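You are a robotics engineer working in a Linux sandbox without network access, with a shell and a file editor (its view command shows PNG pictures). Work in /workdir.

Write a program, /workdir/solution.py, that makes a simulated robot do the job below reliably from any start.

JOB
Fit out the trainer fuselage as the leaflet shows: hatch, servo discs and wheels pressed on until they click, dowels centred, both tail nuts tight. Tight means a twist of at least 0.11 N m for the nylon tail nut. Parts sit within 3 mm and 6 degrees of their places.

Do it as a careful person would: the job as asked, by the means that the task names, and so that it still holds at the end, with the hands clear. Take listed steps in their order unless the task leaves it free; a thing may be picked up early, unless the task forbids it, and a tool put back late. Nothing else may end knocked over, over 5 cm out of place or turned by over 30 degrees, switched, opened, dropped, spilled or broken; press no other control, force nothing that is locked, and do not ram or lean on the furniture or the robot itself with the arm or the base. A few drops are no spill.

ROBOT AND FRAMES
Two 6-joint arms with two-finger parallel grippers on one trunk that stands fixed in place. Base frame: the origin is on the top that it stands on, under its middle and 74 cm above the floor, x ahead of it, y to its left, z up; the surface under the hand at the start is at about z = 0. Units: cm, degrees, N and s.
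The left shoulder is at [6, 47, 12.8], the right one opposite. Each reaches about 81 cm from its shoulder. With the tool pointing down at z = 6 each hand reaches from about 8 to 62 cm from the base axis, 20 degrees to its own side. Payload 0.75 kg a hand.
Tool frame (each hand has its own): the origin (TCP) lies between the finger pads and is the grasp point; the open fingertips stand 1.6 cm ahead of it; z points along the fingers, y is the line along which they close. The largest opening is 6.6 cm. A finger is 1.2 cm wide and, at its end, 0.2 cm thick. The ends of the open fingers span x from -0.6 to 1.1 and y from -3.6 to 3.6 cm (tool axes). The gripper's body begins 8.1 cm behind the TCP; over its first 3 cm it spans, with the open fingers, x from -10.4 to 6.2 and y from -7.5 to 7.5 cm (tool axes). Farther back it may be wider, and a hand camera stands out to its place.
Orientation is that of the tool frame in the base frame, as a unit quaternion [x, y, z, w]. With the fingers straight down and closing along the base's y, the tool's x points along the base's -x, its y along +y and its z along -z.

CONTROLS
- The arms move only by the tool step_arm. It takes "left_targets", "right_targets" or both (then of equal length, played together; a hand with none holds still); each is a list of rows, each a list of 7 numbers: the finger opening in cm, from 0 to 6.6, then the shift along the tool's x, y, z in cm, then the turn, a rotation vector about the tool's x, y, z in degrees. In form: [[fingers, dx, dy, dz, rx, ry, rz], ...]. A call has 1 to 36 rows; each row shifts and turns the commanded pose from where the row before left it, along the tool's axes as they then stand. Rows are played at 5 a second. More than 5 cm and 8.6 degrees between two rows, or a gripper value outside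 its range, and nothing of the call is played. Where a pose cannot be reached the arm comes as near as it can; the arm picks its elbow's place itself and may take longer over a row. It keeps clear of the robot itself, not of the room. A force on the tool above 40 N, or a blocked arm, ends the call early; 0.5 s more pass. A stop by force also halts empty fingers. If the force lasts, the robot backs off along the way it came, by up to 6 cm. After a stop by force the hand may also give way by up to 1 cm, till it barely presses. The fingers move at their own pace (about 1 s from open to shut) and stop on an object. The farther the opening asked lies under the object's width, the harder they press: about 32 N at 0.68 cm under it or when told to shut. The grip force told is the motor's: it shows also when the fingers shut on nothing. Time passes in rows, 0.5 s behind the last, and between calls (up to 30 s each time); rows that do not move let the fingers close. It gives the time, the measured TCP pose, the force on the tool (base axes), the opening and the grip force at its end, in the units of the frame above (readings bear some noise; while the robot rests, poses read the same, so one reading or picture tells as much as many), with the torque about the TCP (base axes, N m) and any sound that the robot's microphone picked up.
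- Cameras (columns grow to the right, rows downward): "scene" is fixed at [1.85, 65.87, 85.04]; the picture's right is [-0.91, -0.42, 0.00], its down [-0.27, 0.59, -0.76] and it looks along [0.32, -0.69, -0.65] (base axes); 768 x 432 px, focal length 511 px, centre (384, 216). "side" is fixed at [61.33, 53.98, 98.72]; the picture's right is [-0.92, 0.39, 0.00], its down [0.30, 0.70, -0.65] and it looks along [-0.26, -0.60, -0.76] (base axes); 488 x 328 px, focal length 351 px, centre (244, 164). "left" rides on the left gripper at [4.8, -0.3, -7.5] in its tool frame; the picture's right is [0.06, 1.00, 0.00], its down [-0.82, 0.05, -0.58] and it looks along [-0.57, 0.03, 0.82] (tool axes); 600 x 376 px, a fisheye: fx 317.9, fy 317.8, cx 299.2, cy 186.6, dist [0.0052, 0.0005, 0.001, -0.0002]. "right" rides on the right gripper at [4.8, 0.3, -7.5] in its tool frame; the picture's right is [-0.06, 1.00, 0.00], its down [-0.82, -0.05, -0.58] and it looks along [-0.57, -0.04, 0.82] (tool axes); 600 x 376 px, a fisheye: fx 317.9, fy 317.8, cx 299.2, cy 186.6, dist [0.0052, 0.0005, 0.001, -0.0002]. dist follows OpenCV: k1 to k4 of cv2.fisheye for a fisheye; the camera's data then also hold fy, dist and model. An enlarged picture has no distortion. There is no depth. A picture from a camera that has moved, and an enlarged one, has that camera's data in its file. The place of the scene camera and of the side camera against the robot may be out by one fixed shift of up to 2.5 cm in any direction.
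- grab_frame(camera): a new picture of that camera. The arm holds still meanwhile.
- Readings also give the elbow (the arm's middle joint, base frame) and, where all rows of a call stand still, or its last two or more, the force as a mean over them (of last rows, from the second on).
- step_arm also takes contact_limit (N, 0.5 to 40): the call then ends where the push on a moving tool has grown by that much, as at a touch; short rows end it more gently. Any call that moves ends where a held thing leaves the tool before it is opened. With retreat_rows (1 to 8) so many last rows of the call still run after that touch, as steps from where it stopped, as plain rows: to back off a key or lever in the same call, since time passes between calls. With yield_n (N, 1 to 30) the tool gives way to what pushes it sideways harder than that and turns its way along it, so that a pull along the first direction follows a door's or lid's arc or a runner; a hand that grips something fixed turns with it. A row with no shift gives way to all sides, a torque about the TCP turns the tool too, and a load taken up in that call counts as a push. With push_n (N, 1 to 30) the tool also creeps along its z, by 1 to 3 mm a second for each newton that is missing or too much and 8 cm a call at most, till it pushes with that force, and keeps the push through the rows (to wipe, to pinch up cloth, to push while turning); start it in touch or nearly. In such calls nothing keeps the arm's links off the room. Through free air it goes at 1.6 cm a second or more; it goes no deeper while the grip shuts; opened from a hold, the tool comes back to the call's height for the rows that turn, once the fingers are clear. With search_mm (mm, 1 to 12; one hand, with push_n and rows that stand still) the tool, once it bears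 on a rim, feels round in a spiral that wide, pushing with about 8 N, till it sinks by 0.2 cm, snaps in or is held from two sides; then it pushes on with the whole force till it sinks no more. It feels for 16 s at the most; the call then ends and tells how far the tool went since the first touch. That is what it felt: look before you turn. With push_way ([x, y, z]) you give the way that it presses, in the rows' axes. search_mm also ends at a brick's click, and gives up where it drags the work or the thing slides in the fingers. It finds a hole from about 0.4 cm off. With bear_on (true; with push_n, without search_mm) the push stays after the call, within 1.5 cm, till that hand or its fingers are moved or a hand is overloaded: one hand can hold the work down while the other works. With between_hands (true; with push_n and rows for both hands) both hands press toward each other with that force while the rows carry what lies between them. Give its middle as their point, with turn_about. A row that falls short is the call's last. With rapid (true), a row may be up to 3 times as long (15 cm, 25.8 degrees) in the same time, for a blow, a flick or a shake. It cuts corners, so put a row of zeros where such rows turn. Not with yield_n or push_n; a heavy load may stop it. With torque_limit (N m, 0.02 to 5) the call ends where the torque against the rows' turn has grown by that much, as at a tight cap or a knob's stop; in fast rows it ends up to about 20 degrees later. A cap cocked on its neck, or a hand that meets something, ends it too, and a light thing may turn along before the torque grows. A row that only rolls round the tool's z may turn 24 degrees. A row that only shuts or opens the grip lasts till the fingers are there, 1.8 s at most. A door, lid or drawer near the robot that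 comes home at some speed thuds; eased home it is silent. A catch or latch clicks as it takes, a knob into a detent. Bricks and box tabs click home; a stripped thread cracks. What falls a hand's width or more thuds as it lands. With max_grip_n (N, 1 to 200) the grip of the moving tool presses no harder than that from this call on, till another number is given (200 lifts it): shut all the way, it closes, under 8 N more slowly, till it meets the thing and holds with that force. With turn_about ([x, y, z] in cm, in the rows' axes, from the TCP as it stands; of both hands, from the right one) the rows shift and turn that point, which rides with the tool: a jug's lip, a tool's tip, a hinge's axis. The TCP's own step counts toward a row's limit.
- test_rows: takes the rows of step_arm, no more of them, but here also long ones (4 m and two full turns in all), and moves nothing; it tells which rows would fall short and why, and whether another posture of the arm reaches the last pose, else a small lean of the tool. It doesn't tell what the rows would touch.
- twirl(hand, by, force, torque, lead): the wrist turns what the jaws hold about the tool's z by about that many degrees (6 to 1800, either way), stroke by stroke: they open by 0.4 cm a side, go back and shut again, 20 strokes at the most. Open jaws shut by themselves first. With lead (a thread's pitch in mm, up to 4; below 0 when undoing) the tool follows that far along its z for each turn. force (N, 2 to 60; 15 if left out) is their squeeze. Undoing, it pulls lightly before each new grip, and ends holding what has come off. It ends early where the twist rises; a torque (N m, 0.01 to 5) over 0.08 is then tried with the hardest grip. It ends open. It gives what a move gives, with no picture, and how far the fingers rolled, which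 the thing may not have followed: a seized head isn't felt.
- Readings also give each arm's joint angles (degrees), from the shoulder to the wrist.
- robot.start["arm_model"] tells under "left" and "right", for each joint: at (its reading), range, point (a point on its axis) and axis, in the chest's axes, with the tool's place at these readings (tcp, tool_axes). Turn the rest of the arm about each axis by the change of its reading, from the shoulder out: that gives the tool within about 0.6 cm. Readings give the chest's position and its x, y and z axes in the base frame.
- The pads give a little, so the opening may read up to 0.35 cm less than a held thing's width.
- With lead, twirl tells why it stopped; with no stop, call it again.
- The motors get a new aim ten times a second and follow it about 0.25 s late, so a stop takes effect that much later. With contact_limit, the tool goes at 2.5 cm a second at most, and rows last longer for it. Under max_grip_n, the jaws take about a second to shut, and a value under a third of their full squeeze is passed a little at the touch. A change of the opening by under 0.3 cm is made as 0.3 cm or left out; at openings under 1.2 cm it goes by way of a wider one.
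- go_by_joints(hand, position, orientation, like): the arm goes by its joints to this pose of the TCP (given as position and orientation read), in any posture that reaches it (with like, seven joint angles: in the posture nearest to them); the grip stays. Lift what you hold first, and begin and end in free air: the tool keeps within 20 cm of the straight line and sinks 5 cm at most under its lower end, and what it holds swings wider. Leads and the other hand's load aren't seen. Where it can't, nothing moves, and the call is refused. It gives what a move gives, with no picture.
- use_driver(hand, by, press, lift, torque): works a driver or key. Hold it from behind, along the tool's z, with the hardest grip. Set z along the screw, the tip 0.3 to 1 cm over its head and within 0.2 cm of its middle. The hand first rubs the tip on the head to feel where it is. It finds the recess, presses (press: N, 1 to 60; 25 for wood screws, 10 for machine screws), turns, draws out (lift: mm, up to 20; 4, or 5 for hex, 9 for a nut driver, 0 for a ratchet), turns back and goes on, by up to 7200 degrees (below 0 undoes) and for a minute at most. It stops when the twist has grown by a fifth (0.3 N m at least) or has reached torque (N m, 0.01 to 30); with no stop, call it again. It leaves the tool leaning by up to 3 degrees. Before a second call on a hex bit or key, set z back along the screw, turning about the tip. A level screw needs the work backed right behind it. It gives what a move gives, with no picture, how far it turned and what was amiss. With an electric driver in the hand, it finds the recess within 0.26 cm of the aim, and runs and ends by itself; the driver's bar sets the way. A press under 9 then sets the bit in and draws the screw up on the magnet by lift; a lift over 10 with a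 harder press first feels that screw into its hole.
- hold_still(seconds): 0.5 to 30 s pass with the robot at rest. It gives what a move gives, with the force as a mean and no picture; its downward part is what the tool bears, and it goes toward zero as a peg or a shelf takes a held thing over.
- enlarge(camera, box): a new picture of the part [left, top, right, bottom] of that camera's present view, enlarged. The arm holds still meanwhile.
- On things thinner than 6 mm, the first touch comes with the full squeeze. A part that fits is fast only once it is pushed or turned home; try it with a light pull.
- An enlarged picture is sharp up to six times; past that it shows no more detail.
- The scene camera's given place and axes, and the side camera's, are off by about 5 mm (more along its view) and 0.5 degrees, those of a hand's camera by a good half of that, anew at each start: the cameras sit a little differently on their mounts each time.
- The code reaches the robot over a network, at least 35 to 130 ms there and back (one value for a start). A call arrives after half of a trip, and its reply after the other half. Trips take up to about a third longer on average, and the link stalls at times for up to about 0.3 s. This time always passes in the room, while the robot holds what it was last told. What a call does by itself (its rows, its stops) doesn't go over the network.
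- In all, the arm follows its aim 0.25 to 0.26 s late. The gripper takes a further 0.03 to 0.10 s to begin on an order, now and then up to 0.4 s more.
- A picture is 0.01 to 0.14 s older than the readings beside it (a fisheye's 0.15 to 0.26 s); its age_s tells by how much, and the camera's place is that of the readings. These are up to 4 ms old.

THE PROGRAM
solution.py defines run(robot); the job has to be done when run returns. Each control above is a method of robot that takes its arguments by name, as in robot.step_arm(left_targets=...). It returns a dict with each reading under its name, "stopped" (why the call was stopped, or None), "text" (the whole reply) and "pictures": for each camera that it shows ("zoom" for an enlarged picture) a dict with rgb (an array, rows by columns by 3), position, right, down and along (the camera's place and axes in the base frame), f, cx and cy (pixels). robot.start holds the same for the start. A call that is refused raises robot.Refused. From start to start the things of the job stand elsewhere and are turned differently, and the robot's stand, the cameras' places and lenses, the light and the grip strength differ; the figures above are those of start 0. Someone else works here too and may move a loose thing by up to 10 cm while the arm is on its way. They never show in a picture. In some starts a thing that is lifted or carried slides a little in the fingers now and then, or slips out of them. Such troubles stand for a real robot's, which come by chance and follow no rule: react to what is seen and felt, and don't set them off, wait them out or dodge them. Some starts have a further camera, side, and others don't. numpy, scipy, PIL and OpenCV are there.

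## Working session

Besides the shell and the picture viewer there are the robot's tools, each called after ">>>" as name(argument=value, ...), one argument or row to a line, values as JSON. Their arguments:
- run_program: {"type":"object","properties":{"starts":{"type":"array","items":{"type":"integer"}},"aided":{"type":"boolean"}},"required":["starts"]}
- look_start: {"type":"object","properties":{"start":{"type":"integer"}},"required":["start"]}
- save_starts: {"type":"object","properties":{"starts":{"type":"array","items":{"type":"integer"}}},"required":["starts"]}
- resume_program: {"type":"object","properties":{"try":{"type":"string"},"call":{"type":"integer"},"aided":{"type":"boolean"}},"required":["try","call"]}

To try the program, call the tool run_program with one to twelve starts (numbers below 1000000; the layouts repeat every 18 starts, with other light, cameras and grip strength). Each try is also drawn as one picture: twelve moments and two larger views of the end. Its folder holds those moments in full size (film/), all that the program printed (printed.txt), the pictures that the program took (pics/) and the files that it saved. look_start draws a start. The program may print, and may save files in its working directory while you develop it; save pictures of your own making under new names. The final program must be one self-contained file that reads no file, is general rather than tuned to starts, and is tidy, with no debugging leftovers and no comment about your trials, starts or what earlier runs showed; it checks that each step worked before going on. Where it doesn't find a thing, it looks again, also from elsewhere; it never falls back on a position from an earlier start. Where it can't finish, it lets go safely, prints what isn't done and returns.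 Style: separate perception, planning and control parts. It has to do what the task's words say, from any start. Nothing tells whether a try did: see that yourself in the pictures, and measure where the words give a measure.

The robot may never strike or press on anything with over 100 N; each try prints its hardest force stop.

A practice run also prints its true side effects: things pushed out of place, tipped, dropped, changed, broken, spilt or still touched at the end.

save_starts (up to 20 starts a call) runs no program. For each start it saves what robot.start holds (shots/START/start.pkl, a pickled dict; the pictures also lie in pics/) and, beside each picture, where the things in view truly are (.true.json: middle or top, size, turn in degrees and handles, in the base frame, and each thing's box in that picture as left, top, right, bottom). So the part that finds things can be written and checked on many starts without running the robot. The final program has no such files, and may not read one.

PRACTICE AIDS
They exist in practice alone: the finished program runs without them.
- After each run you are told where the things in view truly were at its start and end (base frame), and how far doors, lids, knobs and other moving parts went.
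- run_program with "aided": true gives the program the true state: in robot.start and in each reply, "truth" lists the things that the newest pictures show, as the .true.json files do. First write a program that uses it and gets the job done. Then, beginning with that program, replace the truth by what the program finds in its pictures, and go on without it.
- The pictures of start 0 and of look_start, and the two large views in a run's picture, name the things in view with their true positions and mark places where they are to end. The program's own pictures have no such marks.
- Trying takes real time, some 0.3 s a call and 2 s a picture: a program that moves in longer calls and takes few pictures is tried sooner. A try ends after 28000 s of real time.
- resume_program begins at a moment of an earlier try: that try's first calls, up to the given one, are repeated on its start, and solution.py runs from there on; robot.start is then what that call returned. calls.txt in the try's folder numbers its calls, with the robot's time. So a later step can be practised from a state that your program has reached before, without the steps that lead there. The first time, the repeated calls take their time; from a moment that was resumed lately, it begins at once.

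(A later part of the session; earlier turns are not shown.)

View /workdir/v/a.png

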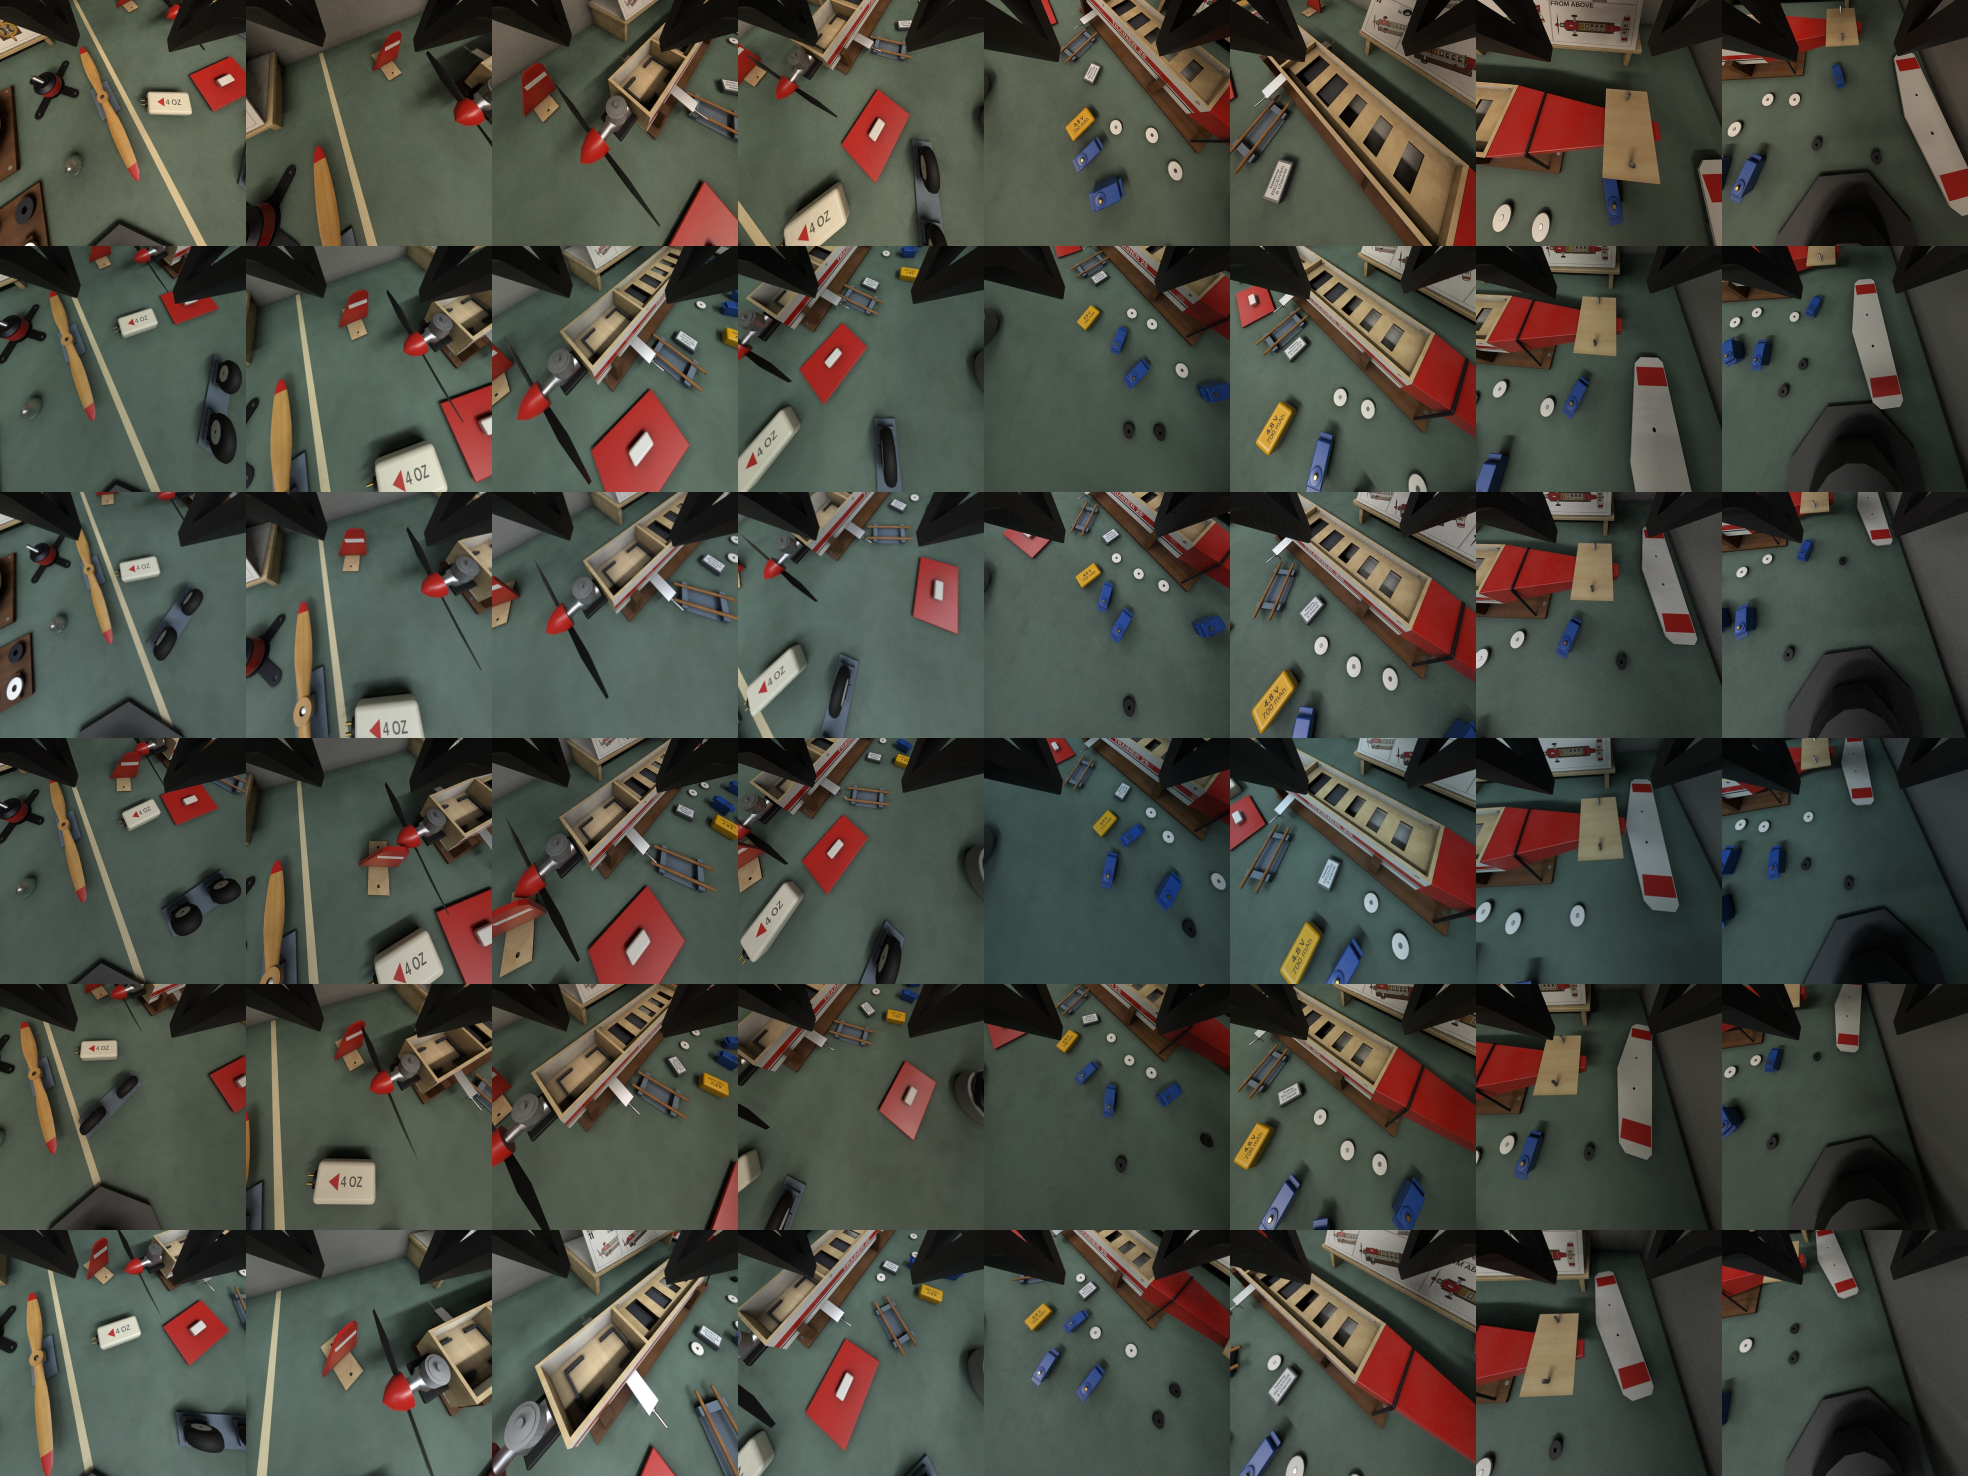

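```bash
cd /workdir && ls -la . src dev && wc -l src/* dev/*.py && cat src/10_geometry.py src/20_solids.py
```

```text
.:
total 80
drwxr-xr-x  9 agent agent  4096 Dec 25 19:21 .
drwxr-xr-x 22 root  root   4096 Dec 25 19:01 ..
-rw-r--r--  1 agent agent   539 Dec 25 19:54 body.py
drwxr-xr-x  2 agent agent  4096 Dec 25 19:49 dev
-rw-r--r--  1 agent agent  4896 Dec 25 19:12 devlib.py
-rw-r--r--  1 agent agent   644 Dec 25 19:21 montage.py
drwxr-xr-x  2 agent agent  4096 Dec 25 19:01 pics
drwxr-xr-x 32 agent agent  4096 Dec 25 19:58 runs
drwxr-xr-x 20 agent agent  4096 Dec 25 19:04 shots
-rw-r--r--  1 agent agent 28558 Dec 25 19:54 solution.py
drwxr-xr-x  2 agent agent  4096 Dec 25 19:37 src
drwxr-xr-x  3 agent agent  4096 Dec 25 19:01 start0
drwxr-xr-x  2 agent agent  4096 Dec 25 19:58 v

dev:
total 588
drwxr-xr-x 2 agent agent   4096 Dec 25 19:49 .
drwxr-xr-x 9 agent agent   4096 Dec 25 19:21 ..
-rw-r--r-- 1 agent agent 225160 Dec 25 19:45 010_start0.pkl
-rw-r--r-- 1 agent agent 225459 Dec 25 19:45 010_start18.pkl
-rw-r--r-- 1 agent agent   5063 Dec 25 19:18 ba0.py
-rw-r--r-- 1 agent agent   3669 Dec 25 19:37 common.py
-rw-r--r-- 1 agent agent    763 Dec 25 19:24 disc.pkl
-rw-r--r-- 1 agent agent    785 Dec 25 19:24 dowel.pkl
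-rw-r--r-- 1 agent agent    952 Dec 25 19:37 err.py
-rw-r--r-- 1 agent agent    699 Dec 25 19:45 err2.py
-rw-r--r-- 1 agent agent   3029 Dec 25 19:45 err3.py
-rw-r--r-- 1 agent agent  15050 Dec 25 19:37 err6.pkl
-rw-r--r-- 1 agent agent   1051 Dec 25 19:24 fin.pkl
-rw-r--r-- 1 agent agent   2475 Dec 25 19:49 fing.py
-rw-r--r-- 1 agent agent   5400 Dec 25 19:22 fus.pkl
-rw-r--r-- 1 agent agent   3836 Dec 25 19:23 fus.py
-rw-r--r-- 1 agent agent   5418 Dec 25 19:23 fus2.pkl
-rw-r--r-- 1 agent agent   1340 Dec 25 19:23 fus2.py
-rw-r--r-- 1 agent agent   1915 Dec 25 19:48 grip.py
-rw-r--r-- 1 agent agent    834 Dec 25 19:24 hatch.pkl
-rw-r--r-- 1 agent agent   1301 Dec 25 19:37 lab.py
-rw-r--r-- 1 agent agent    689 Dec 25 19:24 nut.pkl
-rw-r--r-- 1 agent agent    688 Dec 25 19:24 pack.pkl
-rw-r--r-- 1 agent agent   4756 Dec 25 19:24 parts.py
-rw-r--r-- 1 agent agent   3356 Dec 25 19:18 poses6.pkl
-rw-r--r-- 1 agent agent    747 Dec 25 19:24 receiver.pkl
-rw-r--r-- 1 agent agent    855 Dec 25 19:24 servo.pkl
-rw-r--r-- 1 agent agent   1139 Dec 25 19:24 tailplane.pkl
-rw-r--r-- 1 agent agent    905 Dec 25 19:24 tank.pkl
-rw-r--r-- 1 agent agent   1435 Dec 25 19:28 wave.py
-rw-r--r-- 1 agent agent    853 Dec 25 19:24 wheels.pkl

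src:
total 40
drwxr-xr-x 2 agent agent  4096 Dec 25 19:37 .
drwxr-xr-x 9 agent agent  4096 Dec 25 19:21 ..
-rw-r--r-- 1 agent agent  2949 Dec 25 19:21 10_geometry.py
-rw-r--r-- 1 agent agent  5336 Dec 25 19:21 20_solids.py
-rw-r--r-- 1 agent agent  3130 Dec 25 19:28 30_shapes.py
-rw-r--r-- 1 agent agent 12267 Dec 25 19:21 40_fit.py
-rw-r--r-- 1 agent agent  3036 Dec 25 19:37 50_arm.py
  102 src/10_geometry.py
  107 src/20_solids.py
   52 src/30_shapes.py
  210 src/40_fit.py
   49 src/50_arm.py
   87 dev/ba0.py
   56 dev/common.py
   15 dev/err.py
   12 dev/err2.py
   45 dev/err3.py
   33 dev/fing.py
   43 dev/fus.py
   19 dev/fus2.py
   24 dev/grip.py
   22 dev/lab.py
   60 dev/parts.py
   19 dev/wave.py
  955 total
import copy
import itertools

import cv2
import numpy as np
from scipy import ndimage
from scipy.spatial import ConvexHull
from scipy.spatial.transform import Rotation

# ======================================================================================================
# GEOMETRY  (centimetres and degrees; a pose is a 4 x 4 matrix)
# ======================================================================================================
UP = np.array([0.0, 0.0, 1.0])


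def pose(position=(0, 0, 0), turn=None):
    matrix = np.eye(4)
    matrix[:3, 3] = position
    if turn is not None:
        matrix[:3, :3] = turn
    return matrix


def shift(x=0.0, y=0.0, z=0.0):
    return pose((x, y, z))


def spin(axis, degrees):
    """A turn about "x", "y", "z" or a unit vector."""
    axis = np.eye(3)["xyz".index(axis)] if isinstance(axis, str) else np.asarray(axis, float)
    return pose(turn=turn_matrix(axis * np.radians(degrees)))


def turn_matrix(vector):
    return cv2.Rodrigues(np.asarray(vector, float))[0]


def turn_vector(matrix):
    return Rotation.from_matrix(matrix[:3, :3]).as_rotvec()


def inverse(matrix):
    return pose(-matrix[:3, :3].T @ matrix[:3, 3], matrix[:3, :3].T)


def apply(matrix, points):
    return np.asarray(points, float) @ matrix[:3, :3].T + matrix[:3, 3]


def unit(vector):
    vector = np.asarray(vector, float)
    return vector / np.maximum(np.linalg.norm(vector, axis=-1, keepdims=True), 1e-12)


def angle_between(first, second):
    return np.degrees(np.linalg.norm(turn_vector(inverse(first) @ second)))


def heading(matrix):
    return np.degrees(np.arctan2(matrix[1, 0], matrix[0, 0]))


def lean(matrix):
    return np.degrees(np.arccos(np.clip(matrix[2, 2], -1, 1)))


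def wrap(degrees, period=360.0):
    return (degrees + period / 2) % period - period / 2


def blend(first, second, share):
    turn = first[:3, :3] @ turn_matrix(share * turn_vector(inverse(first) @ second))
    return pose(first[:3, 3] + share * (second[:3, 3] - first[:3, 3]), turn)


def twist_pose(twist):
    """The small motion [shift, turn in radians] as a pose."""
    return pose(twist[:3], turn_matrix(twist[3:]))


def pose_twist(matrix):
    return np.r_[matrix[:3, 3], turn_vector(matrix)]


def adjoint(matrix):
    """Carries a twist from a frame into the frame in which that one has this pose."""
    turn, (x, y, z) = matrix[:3, :3], matrix[:3, 3]
    result = np.kron(np.eye(2), turn)
    result[:3, 3:] = np.array([[0, -z, y], [z, 0, -x], [-y, x, 0]]) @ turn
    return result


def doubt(shifts, turns, frame=None):
    """Covariance of a twist with these deviations (cm, degrees) along and about the axes of a frame."""
    spread = np.r_[np.broadcast_to(shifts, 3), np.radians(np.broadcast_to(turns, 3))]
    root = np.diag(spread) if frame is None else adjoint(frame) * spread
    return root @ root.T


def carried(covariance, frame):
    return adjoint(frame) @ covariance @ adjoint(frame).T


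# ======================================================================================================
# SHAPES: everything is a union of convex solids
# ======================================================================================================
COLOURS = {
    "mat": (88, 112, 102), "red": (190, 32, 28), "white": (215, 217, 215), "ply": (196, 174, 126),
    "brown": (84, 52, 32), "black": (24, 24, 26), "foam": (46, 46, 56), "navy": (24, 28, 66),
    "blue": (30, 70, 165), "yellow": (240, 185, 16), "slate": (92, 98, 112), "rack": (100, 120, 146),
    "cream": (218, 216, 198), "beech": (160, 110, 62), "brass": (170, 130, 50), "lining": (176, 174, 168),
    "grey": (120, 122, 126), "steel": (150, 152, 156), "hole": (70, 70, 70),
}
COLOUR_NAMES = list(COLOURS)
LOG_COLOURS = np.log(np.array(list(COLOURS.values())) + 20.0)
CHANGEABLE = np.array([name in ("steel", "hole") for name in COLOUR_NAMES])


class Solid:
    """The convex hull of points. `faces` gives other colours by outward direction; a solid that is not `traced`
    hides what lies behind it but its own outline is not looked for."""

    def __init__(self, points, colour, faces=(), traced=True):
        self.points = np.asarray(points, float)
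        self.colour, self.faces, self.traced = colour, faces, traced
        self.planes = None

    def prepare(self):
        if self.planes is not None:
            return self
        hull = ConvexHull(self.points)
        _, first, face = np.unique(np.round(hull.equations, 5) + 0.0, axis=0, return_index=True, return_inverse=True)
        self.planes, face = hull.equations[first], face.ravel()
        facet, corner = np.nonzero(face[:, None] < face[hull.neighbors])
        self.ends = np.c_[hull.simplices[facet, (corner + 1) % 3], hull.simplices[facet, (corner + 2) % 3]]
        self.sides = np.c_[face[facet], face[hull.neighbors[facet, corner]]]
        normals = self.planes[:, :3]
        self.sharp = np.sum(normals[self.sides[:, 0]] * normals[self.sides[:, 1]], axis=1) < 0.6
        self.paint = np.full(len(normals), COLOUR_NAMES.index(self.colour))
        for direction, colour in self.faces:
            self.paint[normals @ direction > 0.9] = COLOUR_NAMES.index(colour)
        self.centre = (self.points.min(0) + self.points.max(0)) / 2
        self.radius = np.linalg.norm(self.points - self.centre, axis=1).max()
        return self

    def moved(self, matrix, traced=None):
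        other = copy.copy(self.prepare())
        other.points, other.centre = apply(matrix, self.points), apply(matrix, self.centre)
        normals = self.planes[:, :3] @ matrix[:3, :3].T
        other.planes = np.c_[normals, self.planes[:, 3] - normals @ matrix[:3, 3]]
        other.traced = self.traced if traced is None else self.traced and traced
        return other


def placed(solids, matrix, traced=None):
    return [solid.moved(matrix, traced) for solid in solids]


def span(size):
    return (-size / 2, size / 2) if np.isscalar(size) else size


def box(x, y, z, colour, rounding=0.0, **more):
    """Each extent is a pair of bounds, or a width about zero."""
    low, high = np.sort([span(x), span(y), span(z)], axis=1).T
    signs = np.array(list(itertools.product((-1, 1), repeat=3)))
    corners = np.where(signs < 0, low + rounding, high - rounding)
    if rounding:
        octant = unit([p for p in itertools.product(range(5), repeat=3) if sum(p) == 4])
        corners = (corners[:, None] + rounding * signs[:, None] * octant).reshape(-1, 3)
    return Solid(corners, colour, **more)


def prism(outline, axis, bounds, colour, **more):
    return Solid([np.insert(np.array(p, float), "xyz".index(axis), b) for b in span(bounds) for p in outline], colour, **more)


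def turned(profile, axis, centre, colour, sides=24, **more):
    """A turned solid from (radius, place along the axis) pairs; `centre` holds the two other coordinates."""
    angles = np.arange(sides) * 2 * np.pi / sides
    ring = np.c_[np.cos(angles), np.sin(angles)]
    points = [np.insert(ring * radius + centre, "xyz".index(axis), at, axis=1) for radius, at in profile]
    return Solid(np.vstack(points), colour, **more)


def rod(radius, axis, centre, bounds, colour, **more):
    return turned([(radius, at) for at in span(bounds)], axis, centre, colour, **more)


def cast(solids, rays):
    """Depth, colour index and normal of what rays from the origin meet first."""
    depth, paint, normal = np.full(len(rays), np.inf), np.zeros(len(rays), int), np.zeros((len(rays), 3))
    directions = unit(rays)
    for solid in solids:
        reach = solid.centre @ solid.centre - solid.radius ** 2
        near = np.nonzero(directions @ solid.centre > np.sqrt(reach))[0] if reach > 0 else np.arange(len(rays))
        if not len(near):
            continue
        slope = rays[near] @ solid.planes[:, :3].T
        slope[slope == 0] = 1e-12
        crossing = -solid.planes[:, 3] / slope
        entries = np.where(slope < 0, crossing, -np.inf)
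        face = entries.argmax(1)
        entry = entries[np.arange(len(near)), face]
        hit = (entry < np.where(slope > 0, crossing, np.inf).min(1)) & (entry > 0) & (entry < depth[near])
        depth[near[hit]], paint[near[hit]] = entry[hit], solid.paint[face[hit]]
        normal[near[hit]] = solid.planes[face[hit], :3]
    return depth, paint, normal
```

```bash
cd /workdir && cat src/30_shapes.py src/40_fit.py src/50_arm.py
```

```text
# The fuselage's frame: origin on the table under the firewall, x towards the nose, y to the aircraft's left.
RIM, TRAY, BAY_FLOOR, TAIL_SEAT = 13.0, 11.4, 8.2, 13.2
POCKETS = ((-16.0, 1.55, 2.65), (-21.0, 1.45, 2.3), (-25.5, 1.05, 2.05), (-29.9, 1.05, 2.05), (-34.3, 1.05, 2.05))
DOWEL_HOLES, DOWEL_HEIGHT = (-13.4, -37.6), 12.1
STUD_X, STUD_Y, STUD_TOP = -55.5, 3.3, 15.4
AXLE_X, AXLE_Z, COLLAR_Y, AXLE_END = -9.5, 4.0, 8.8, 11.0


def fuselage_shape():
    tray = dict(z=(TRAY - 0.5, TRAY), colour="brown", faces=[(UP, "ply")])
    solids = [box(x, 7.2, (6, RIM), "ply") for x in ((-0.5, 0), (-12.5, -12), (-39, -38.5))]
    front = -12.5
    for x, half_length, half_width in POCKETS:
        solids.append(box((x + half_length, front), 7.2, **tray))
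        front = x - half_length
        solids += [box((front, x + half_length), (side * half_width, side * 3.6), **tray) for side in (1, -1)]
    solids += [
        box((-38.5, front), 7.2, **tray),
        box((-23.5, -12.5), 7.2, (6, 9.9), "foam", traced=False),
        box((-38.5, -23.5), 7.2, (6, 6.4), "foam", traced=False),
        box((-12, -0.5), 7.2, (6, BAY_FLOOR), "ply"),
        box((-2.5, -2.0), 4.3, (BAY_FLOOR, 8.9), "black"),
        box((-11.7, -11.2), 4.3, (BAY_FLOOR, 8.9), "black"),
        Solid([(x, side * y, z) for x, y, heights in ((-39, 4, (6, RIM)), (-59.5, 0.9, (10.7, 12.8)))
               for side in (1, -1) for z in heights], "red"),
        box((-58.5, -52.5), 9.0, (12.9, TAIL_SEAT), "ply"),
        box((-45.5, -1.5), 11.0, (0, 1), "brown"),
        rod(1.4, "z", (2.2, 0), (9, 14), "steel", sides=12, traced=False),
    ]
    for x in (-4.0, -32.5):
        solids.append(box((x - 0.75, x + 0.75), 8.0, (1, 6), "brown"))
        solids += [box((x - 0.75, x + 0.75), (side * 4.02, side * 5.2), (1, 8.5), "brown") for side in (1, -1)]
    for side in (1, -1):
        outward = np.array([0, side, 0])
        leg = (AXLE_X - 1.1, AXLE_X + 1.1)
        solids += [
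            box((-39, 0), (side * 3.6, side * 4.01), (6, RIM), "ply", faces=[(outward, "white"), (-outward, "lining")]),
            box((-39, 0), (side * 4.0, side * 4.015), (8.72, 10.62), "red"),
            box((-39, 0), (side * 4.0, side * 4.015), (7.88, 8.32), "navy"),
            box((-5.23, -2.0), (side * 2.12, side * 2.63), (BAY_FLOOR, 8.9), "black"),
            box((-11.7, -8.46), (side * 2.12, side * 2.63), (BAY_FLOOR, 8.9), "black"),
            turned([(0.2, TAIL_SEAT), (0.2, STUD_TOP - 0.15), (0.11, STUD_TOP)], "z", (STUD_X, side * STUD_Y), "steel", sides=12),
            prism([(side * 3.5, 6.1), (side * 8.5, 5.13), (side * 8.5, 4.83), (side * 3.5, 5.8)], "x", leg, "steel"),
            box(leg, (side * 8.2, side * 8.5), (3.0, 5.13), "steel"),
            rod(0.5, "y", (AXLE_X, AXLE_Z), (side * 8.5, side * COLLAR_Y), "steel", sides=16),
            turned([(0.19, side * COLLAR_Y), (0.19, side * (AXLE_END - 0.2)), (0.1, side * AXLE_END)], "y", (AXLE_X, AXLE_Z),
                   "steel", sides=12),
        ]
        solids += [rod(0.35, "y", (x, DOWEL_HEIGHT), (side * 3.595, side * 4.015), "hole") for x in DOWEL_HOLES]
    return solids


# ======================================================================================================
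# PERCEPTION: fitting the outline of a shape to pictures
# ======================================================================================================
class Picture:
    """A distortion-free picture with its lens data and the camera's pose as it is read."""

    def __init__(self, data):
        self.rgb, self.f, self.centre = data["rgb"], float(data["f"]), np.array([data["cx"], data["cy"]]) - 0.5
        self.size = np.array(self.rgb.shape[1::-1])
        axes = Rotation.from_matrix(np.array([data["right"], data["down"], data["along"]]).T).as_matrix()
        self.camera = pose(data["position"], axes)
        self.levels = {}

    def project(self, points):
        return points[..., :2] / np.maximum(points[..., 2:], 1e-3) * self.f + self.centre

    def rays(self, pixels):
        return np.concatenate([(pixels - self.centre) / self.f, np.ones(pixels.shape[:-1] + (1,))], axis=-1)

    def contains(self, pixels, margin=0):
        return np.all((pixels >= margin) & (pixels <= self.size - 1 - margin), axis=-1)

    def read(self, pixels, blur):
        """Colours at these pixels (rows x columns x 2) of the picture blurred by that much."""
        if blur not in self.levels:
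            self.levels[blur] = cv2.GaussianBlur(self.rgb.astype(np.float32), (0, 0), blur)
        return cv2.remap(self.levels[blur], pixels.astype(np.float32), None, cv2.INTER_LINEAR, borderMode=cv2.BORDER_REPLICATE)


def tone(log_colours):
    """Log colours as brightness and two hue values, the hue weighted as the more dependable."""
    return log_colours @ np.array([[0.33, 0.9, 0.5], [0.34, -0.9, 0.5], [0.33, 0.0, -1.0]], np.float32)


class Outline:
    """Points on the visible edges of solids (given in the camera's frame), with the change of colour due at each."""

    def __init__(self, picture, solids, count, scale=1.0):
        ends, source = [np.zeros((0, 2, 3))], [np.zeros((0, 3), int)]
        for index, solid in enumerate(solids):
            if solid.traced:
                facing = (solid.planes[:, 3] > 0)[solid.sides]
                pairs = solid.ends[(facing[:, 0] != facing[:, 1]) | (solid.sharp & facing[:, 0])]
                ends.append(solid.points[pairs])
                source.append(np.c_[np.full(len(pairs), index), pairs])
        ends, source = np.concatenate(ends), np.concatenate(source)
        low, high = self.clipped(picture, ends)
        along = ends[:, 1] - ends[:, 0]
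        first, last = ends[:, 0] + low[:, None] * along, ends[:, 0] + high[:, None] * along
        chord = picture.project(last) - picture.project(first)
        length = np.linalg.norm(chord, axis=1) * (high > low)
        total = np.r_[0, np.cumsum(length)]
        marks = np.arange(1.0, total[-1], max(2.5 * scale, total[-1] / (3 * count)))
        edge = np.searchsorted(total, marks) - 1
        share = (marks - total[edge]) / length[edge]
        share = share * first[edge, 2] / (share * first[edge, 2] + (1 - share) * last[edge, 2])
        share = low[edge] + share * (high - low)[edge]
        points = ends[edge, 0] + share[:, None] * along[edge]
        pixels, normals = picture.project(points), unit(chord[edge] @ [[0, 1], [-1, 0]])
        rays = picture.rays(np.concatenate([pixels, pixels + 1.2 * scale * normals, pixels - 1.2 * scale * normals]))
        depth, paint, face = (np.array(np.split(a, 3)) for a in cast(solids, rays))
        depth = np.minimum(depth, 1e3)
        gap = np.abs(np.sum(face[1] * (rays[2 * len(points):] * depth[2][:, None] - points), axis=1))
        crease = (np.sum(face[1] * face[2], axis=1) < 0.7) | (gap > 0.3)
        visible = (depth[0] > points[:, 2] - 0.04) & (depth[1:].min(0) > points[:, 2] - 0.5)
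        keep = visible & ((paint[1] != paint[2]) | crease)
        change = tone(LOG_COLOURS[paint[1]] - LOG_COLOURS[paint[2]]) * [0.6, 1, 1]
        contrast = np.linalg.norm(change, axis=1)
        self.known = ((contrast > 0.12) & ~CHANGEABLE[paint[1]] & ~CHANGEABLE[paint[2]])[keep]
        self.weight = np.where(self.known, np.clip(0.5 + contrast[keep], 0, 1), 0.45)
        self.change, self.source, self.share = unit(change)[keep], source[edge][keep], share[keep]
        self.picture, self.points, self.pixels, self.normals = picture, points[keep], pixels[keep], normals[keep]

    @staticmethod
    def clipped(picture, ends):
        """The stretch of each edge that lies in the picture."""
        (left, top, _), (right, bottom, _) = picture.rays(np.array([[3.0, 3.0], picture.size - 4.0]))
        inside = ends @ np.array([[1, 0, -left], [-1, 0, right], [0, 1, -top], [0, -1, bottom]]).T
        slope = inside[:, 1] - inside[:, 0]
        slope[slope == 0] = 1e-12
        crossing = -inside[:, 0] / slope
        return np.where(slope > 0, crossing, 0).max(1).clip(0, 1), np.where(slope < 0, crossing, 1).min(1).clip(0, 1)

    def gradient(self):
        """Pixels that each point moves across its edge, per centimetre along the camera's axes."""
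        flat = self.normals * self.picture.f / self.points[:, 2:]
        return np.c_[flat, -np.sum(flat * self.points[:, :2], axis=1) / self.points[:, 2]]

    def jacobian(self):
        gradient = self.gradient()
        return np.c_[gradient, np.cross(self.points, gradient)]

    def response(self, reach, scale):
        """How much the picture looks like the due edge at whole steps of `scale` pixels to either side."""
        steps = np.arange(-reach - 1, reach + 2) * scale
        pixels = self.pixels[:, None] + steps[:, None] * self.normals[:, None]
        tangent = (self.normals @ [[0, 1], [-1, 0]])[:, None] * scale
        colours = sum(self.picture.read(pixels + side * tangent, 0.7 * scale) for side in (-1, 0, 1)) / 3
        rise = tone((colours[:, 2:] - colours[:, :-2]) / (colours[:, 1:-1].mean(2, keepdims=True) + 20))
        plain = tone(colours[:, 2:] - colours[:, :-2])
        signed = np.einsum("ijk,ik->ij", rise, self.change)
        size = np.linalg.norm(rise, axis=2)
        strength = np.where(self.known[:, None], np.maximum(signed, 0.12 * size), size)
        sharpness = np.linalg.norm(plain, axis=2)
        return strength / (strength + 0.07) * self.picture.contains(pixels[:, 1:-1], 1), sharpness


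class Evidence:
    """The edges found across an outline's points: for each point, the best few offsets and their scores."""

    def __init__(self, outline, reach, scale):
        score, sharpness = outline.response(reach, scale)
        middle, before, after = sharpness[:, 1:-1], sharpness[:, :-2], sharpness[:, 2:]
        peaks = np.where((middle >= before) & (middle > after), score[:, 1:-1], 0)
        peaks = np.clip((peaks - 0.15) / 0.7, 0, 1)
        order = np.argsort(-peaks, axis=1)[:, :8]
        take = lambda values: np.take_along_axis(values, order, 1)
        vertex = 0.5 * (take(before) - take(after)) / np.minimum(take(before + after - 2 * middle), -1e-6)
        self.offsets = (order + 1 - reach + vertex.clip(-0.5, 0.5)) * scale
        self.scores = take(peaks)

    def match(self, predicted, width):
        """For each point the edge that goes best with the predicted offset, and how well."""
        merit = self.scores * np.exp(-0.5 * ((self.offsets - predicted[:, None]) / width[:, None]) ** 2)
        best, rows = merit.argmax(1), np.arange(len(merit))
        return self.offsets[rows, best], merit[rows, best]


class Fit:
    """A pose in the camera's frame, its covariance, and the share of the outline that the pictures bear out."""

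    def __init__(self, found, covariance, quality=0.0, count=0):
        self.pose, self.covariance, self.quality, self.count = found, covariance, quality, count

    def spread(self, point):
        """Deviation of the place of a point of the shape, in centimetres."""
        return np.sqrt(np.trace(carried(self.covariance, shift(*-apply(self.pose, point)))[:3, :3]))


def search(design, evidence, weight, scale):
    """Promising starts, in units of the prior's deviations, from a grid over its most telling directions."""
    _, sizes, axes = np.linalg.svd(design, full_matrices=False)
    sizes = sizes / np.sqrt(len(design))
    step = 1.5 * scale
    while np.prod(2 * np.floor(2.8 * sizes / step) + 1) > 6000:
        step *= 1.15
    ticks = [np.arange(-n, n + 1) * step / max(size, 1e-9) for size in sizes for n in [int(2.8 * size / step)]]
    grid = np.array(list(itertools.product(*ticks))) @ axes
    grid = grid[np.sum(grid ** 2, axis=1) < 13]
    some = np.arange(0, len(design), 1 + len(design) // 300)
    reach = int(np.abs(evidence.offsets).max() / scale) + 3
    offsets = np.arange(-reach, reach + 1) * scale
    field = (evidence.scores[some, :, None] * np.exp(-0.5 * ((evidence.offsets[some, :, None] - offsets) / step) ** 2)).max(1)
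    cells = np.rint(grid @ design[some].T / scale).astype(int).clip(-reach, reach) + reach
    merit = field[np.arange(len(some)), cells] @ weight[some] / weight[some].sum() - 0.003 * np.sum(grid ** 2, axis=1)
    starts = []
    for index in np.argsort(-merit)[:200]:
        if len(starts) < 6 and all(np.sqrt(np.mean((design @ (grid[index] - s)) ** 2)) > 2 * step for s in starts):
            starts.append(grid[index])
    return starts, step


def settle(design, evidence, weight, start, prior_offset, widths, noise):
    """Robust least squares from a start; gives the step, its information matrix and each point's merit."""
    step = start
    for width in widths:
        offsets, merit = evidence.match(design @ step, width * np.ones(len(design)))
        share = weight * merit / noise ** 2
        information = design.T @ (design * share[:, None]) + np.eye(len(step))
        step = np.linalg.solve(information, design.T @ (share * offsets) - prior_offset)
    return step, information, evidence.match(design @ step, widths[-1] * np.ones(len(design)))[1]


def fit(pictures, solids, guess, covariance, others=(), count=450):
    """Fits solids to pictures taken from one place. `guess` is their pose in the camera's frame, `covariance` that of
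    a twist in that frame, and `others` are solids in that frame which may hide them or lie behind them."""
    values, vectors = np.linalg.eigh(covariance)
    root = vectors * np.sqrt(np.maximum(values, 1e-14))
    others = placed(others, np.eye(4), traced=False)
    found, state, left, result = guess, np.zeros(6), np.eye(6), Fit(guess, covariance)
    calm = 0
    for _ in range(9):
        scene = placed(solids, found) + others
        outlines = [o for o in (Outline(p, scene, count) for p in pictures) if len(o.points)]
        if sum(len(o.points) for o in outlines) < 15:
            return Fit(guess, covariance)
        design = np.vstack([o.jacobian() for o in outlines]) @ root
        motion = np.sqrt(np.mean(np.sum((design @ left) ** 2, axis=1)))
        scale = 1 if motion < 6 else 2 if motion < 20 else 3 if motion < 40 else 5
        reach = int(np.clip(3.2 * motion / scale + 4, 5, 60))
        parts = [Evidence(o, reach, scale) for o in outlines]
        evidence, weight = parts[0], np.concatenate([o.weight for o in outlines])
        evidence.offsets, evidence.scores = np.vstack([e.offsets for e in parts]), np.vstack([e.scores for e in parts])
        noise = 0.35 * scale * np.sqrt(max(1.0, len(design) / 40))
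        starts, width = search(design @ left, evidence, weight, scale) if motion > 2 else ([np.zeros(6)], 1.5)
        widths = np.geomspace(1.3 * width, 0.9 * scale, 7)
        trials = [settle(design, evidence, weight, left @ start, state, widths, noise) for start in starts]
        step, information, merit = max(trials, key=lambda t: t[2] @ weight / weight.sum() - 0.004 * np.sum((state + t[0]) ** 2))
        state = state + step
        found = twist_pose(root @ step) @ found
        moved = np.sqrt(np.mean((design @ step) ** 2))
        result = Fit(found, root @ np.linalg.inv(information) @ root.T, merit @ weight / weight.sum(), len(design))
        result.surprise = np.linalg.norm(state)
        calm = calm + 1 if scale == 1 and moved < 1.0 else 0
        if calm >= 2 or (calm and moved < 0.25):
            break
        left = left * min(0.6, max(0.3 * moved, 0.7 * scale) / max(motion, 1e-6))
    return result



# ======================================================================================================
# PLANNING: the arms' kinematics
# ======================================================================================================
class Kinematics:
    """Waist, shoulder, elbow and a roll-pitch-roll wrist, with the lengths and limits of the robot's arm model."""

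    def __init__(self, start, side):
        model, joints = start["arm_model"][side], [0, 1, 3, 4, 5, 6]
        points = np.array(model["point"])
        upper = points[3] - points[1]
        self.shoulder = points[1] + [0, 0, start["chest position"][2]]
        self.lengths = np.linalg.norm([upper, points[5] - points[3], model["tcp"] - points[5]], axis=1)
        self.bend = np.degrees(np.arctan2(np.cross(UP, upper) @ model["axis"][1], upper[2])) - model["at"][1]
        self.limits = np.array(model["range"])[joints]

    def frames(self, joints):
        """The frames of the six joints, then the tool's."""
        upper = self.lengths[0] * np.array([np.sin(np.radians(self.bend)), 0, np.cos(np.radians(self.bend))])
        links = [self.shoulder, 0 * UP, upper, self.lengths[1] * UP, 0 * UP, 0 * UP]
        frames = [np.eye(4)]
        for link, axis, angle in zip(links, "zyyzyz", joints):
            frames.append(frames[-1] @ pose(link) @ spin(axis, angle))
        return frames[1:] + [frames[-1] @ shift(z=self.lengths[2])]

    def tool(self, joints):
        return self.frames(joints)[-1]

    def solve(self, tools):
        """Joint angles for tool poses, with the elbow up and the wrist bent down; NaN where they are too far."""
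        upper, fore, hand = self.lengths
        x, y, z = np.moveaxis(tools[..., :3, 3] - hand * tools[..., :3, 2] - self.shoulder, -1, 0)
        waist, distance = np.arctan2(y, x), np.sqrt(x * x + y * y + z * z)
        with np.errstate(invalid="ignore"):
            fold = np.arccos((distance ** 2 - upper ** 2 - fore ** 2) / (2 * upper * fore))
        raised = np.arctan2(np.hypot(x, y), z) - np.arctan2(fore * np.sin(fold), upper + fore * np.cos(fold))
        c, s, cp, sp = np.cos(waist), np.sin(waist), np.cos(raised + fold), np.sin(raised + fold)
        forearm = np.moveaxis(np.array([[c * cp, s * cp, -sp], [-s, c, 0 * c], [c * sp, s * sp, cp]]), (0, 1), (-2, -1))
        w = forearm @ tools[..., :3, :3]
        wrist = np.arctan2(w[..., 1, 2], w[..., 0, 2]), np.arccos(w[..., 2, 2].clip(-1, 1)), np.arctan2(w[..., 2, 1], -w[..., 2, 0])
        return np.degrees(np.stack([waist, raised, fold, *wrist], axis=-1)) + [0, -self.bend, self.bend, 0, 0, 0]

    def slack(self, tools):
        """Degrees left to the nearest joint limit, stretched elbow or straight wrist; below zero out of reach."""
        joints = self.solve(tools)
        low = np.maximum(self.limits[:, 0], [-110, -180, self.bend + 12, -110, 14, -180])
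        high = np.minimum(self.limits[:, 1], [110, 180, 165, 110, 180, 180])
        return np.nan_to_num(np.minimum(joints - low, high - joints).min(-1), nan=-90)
```

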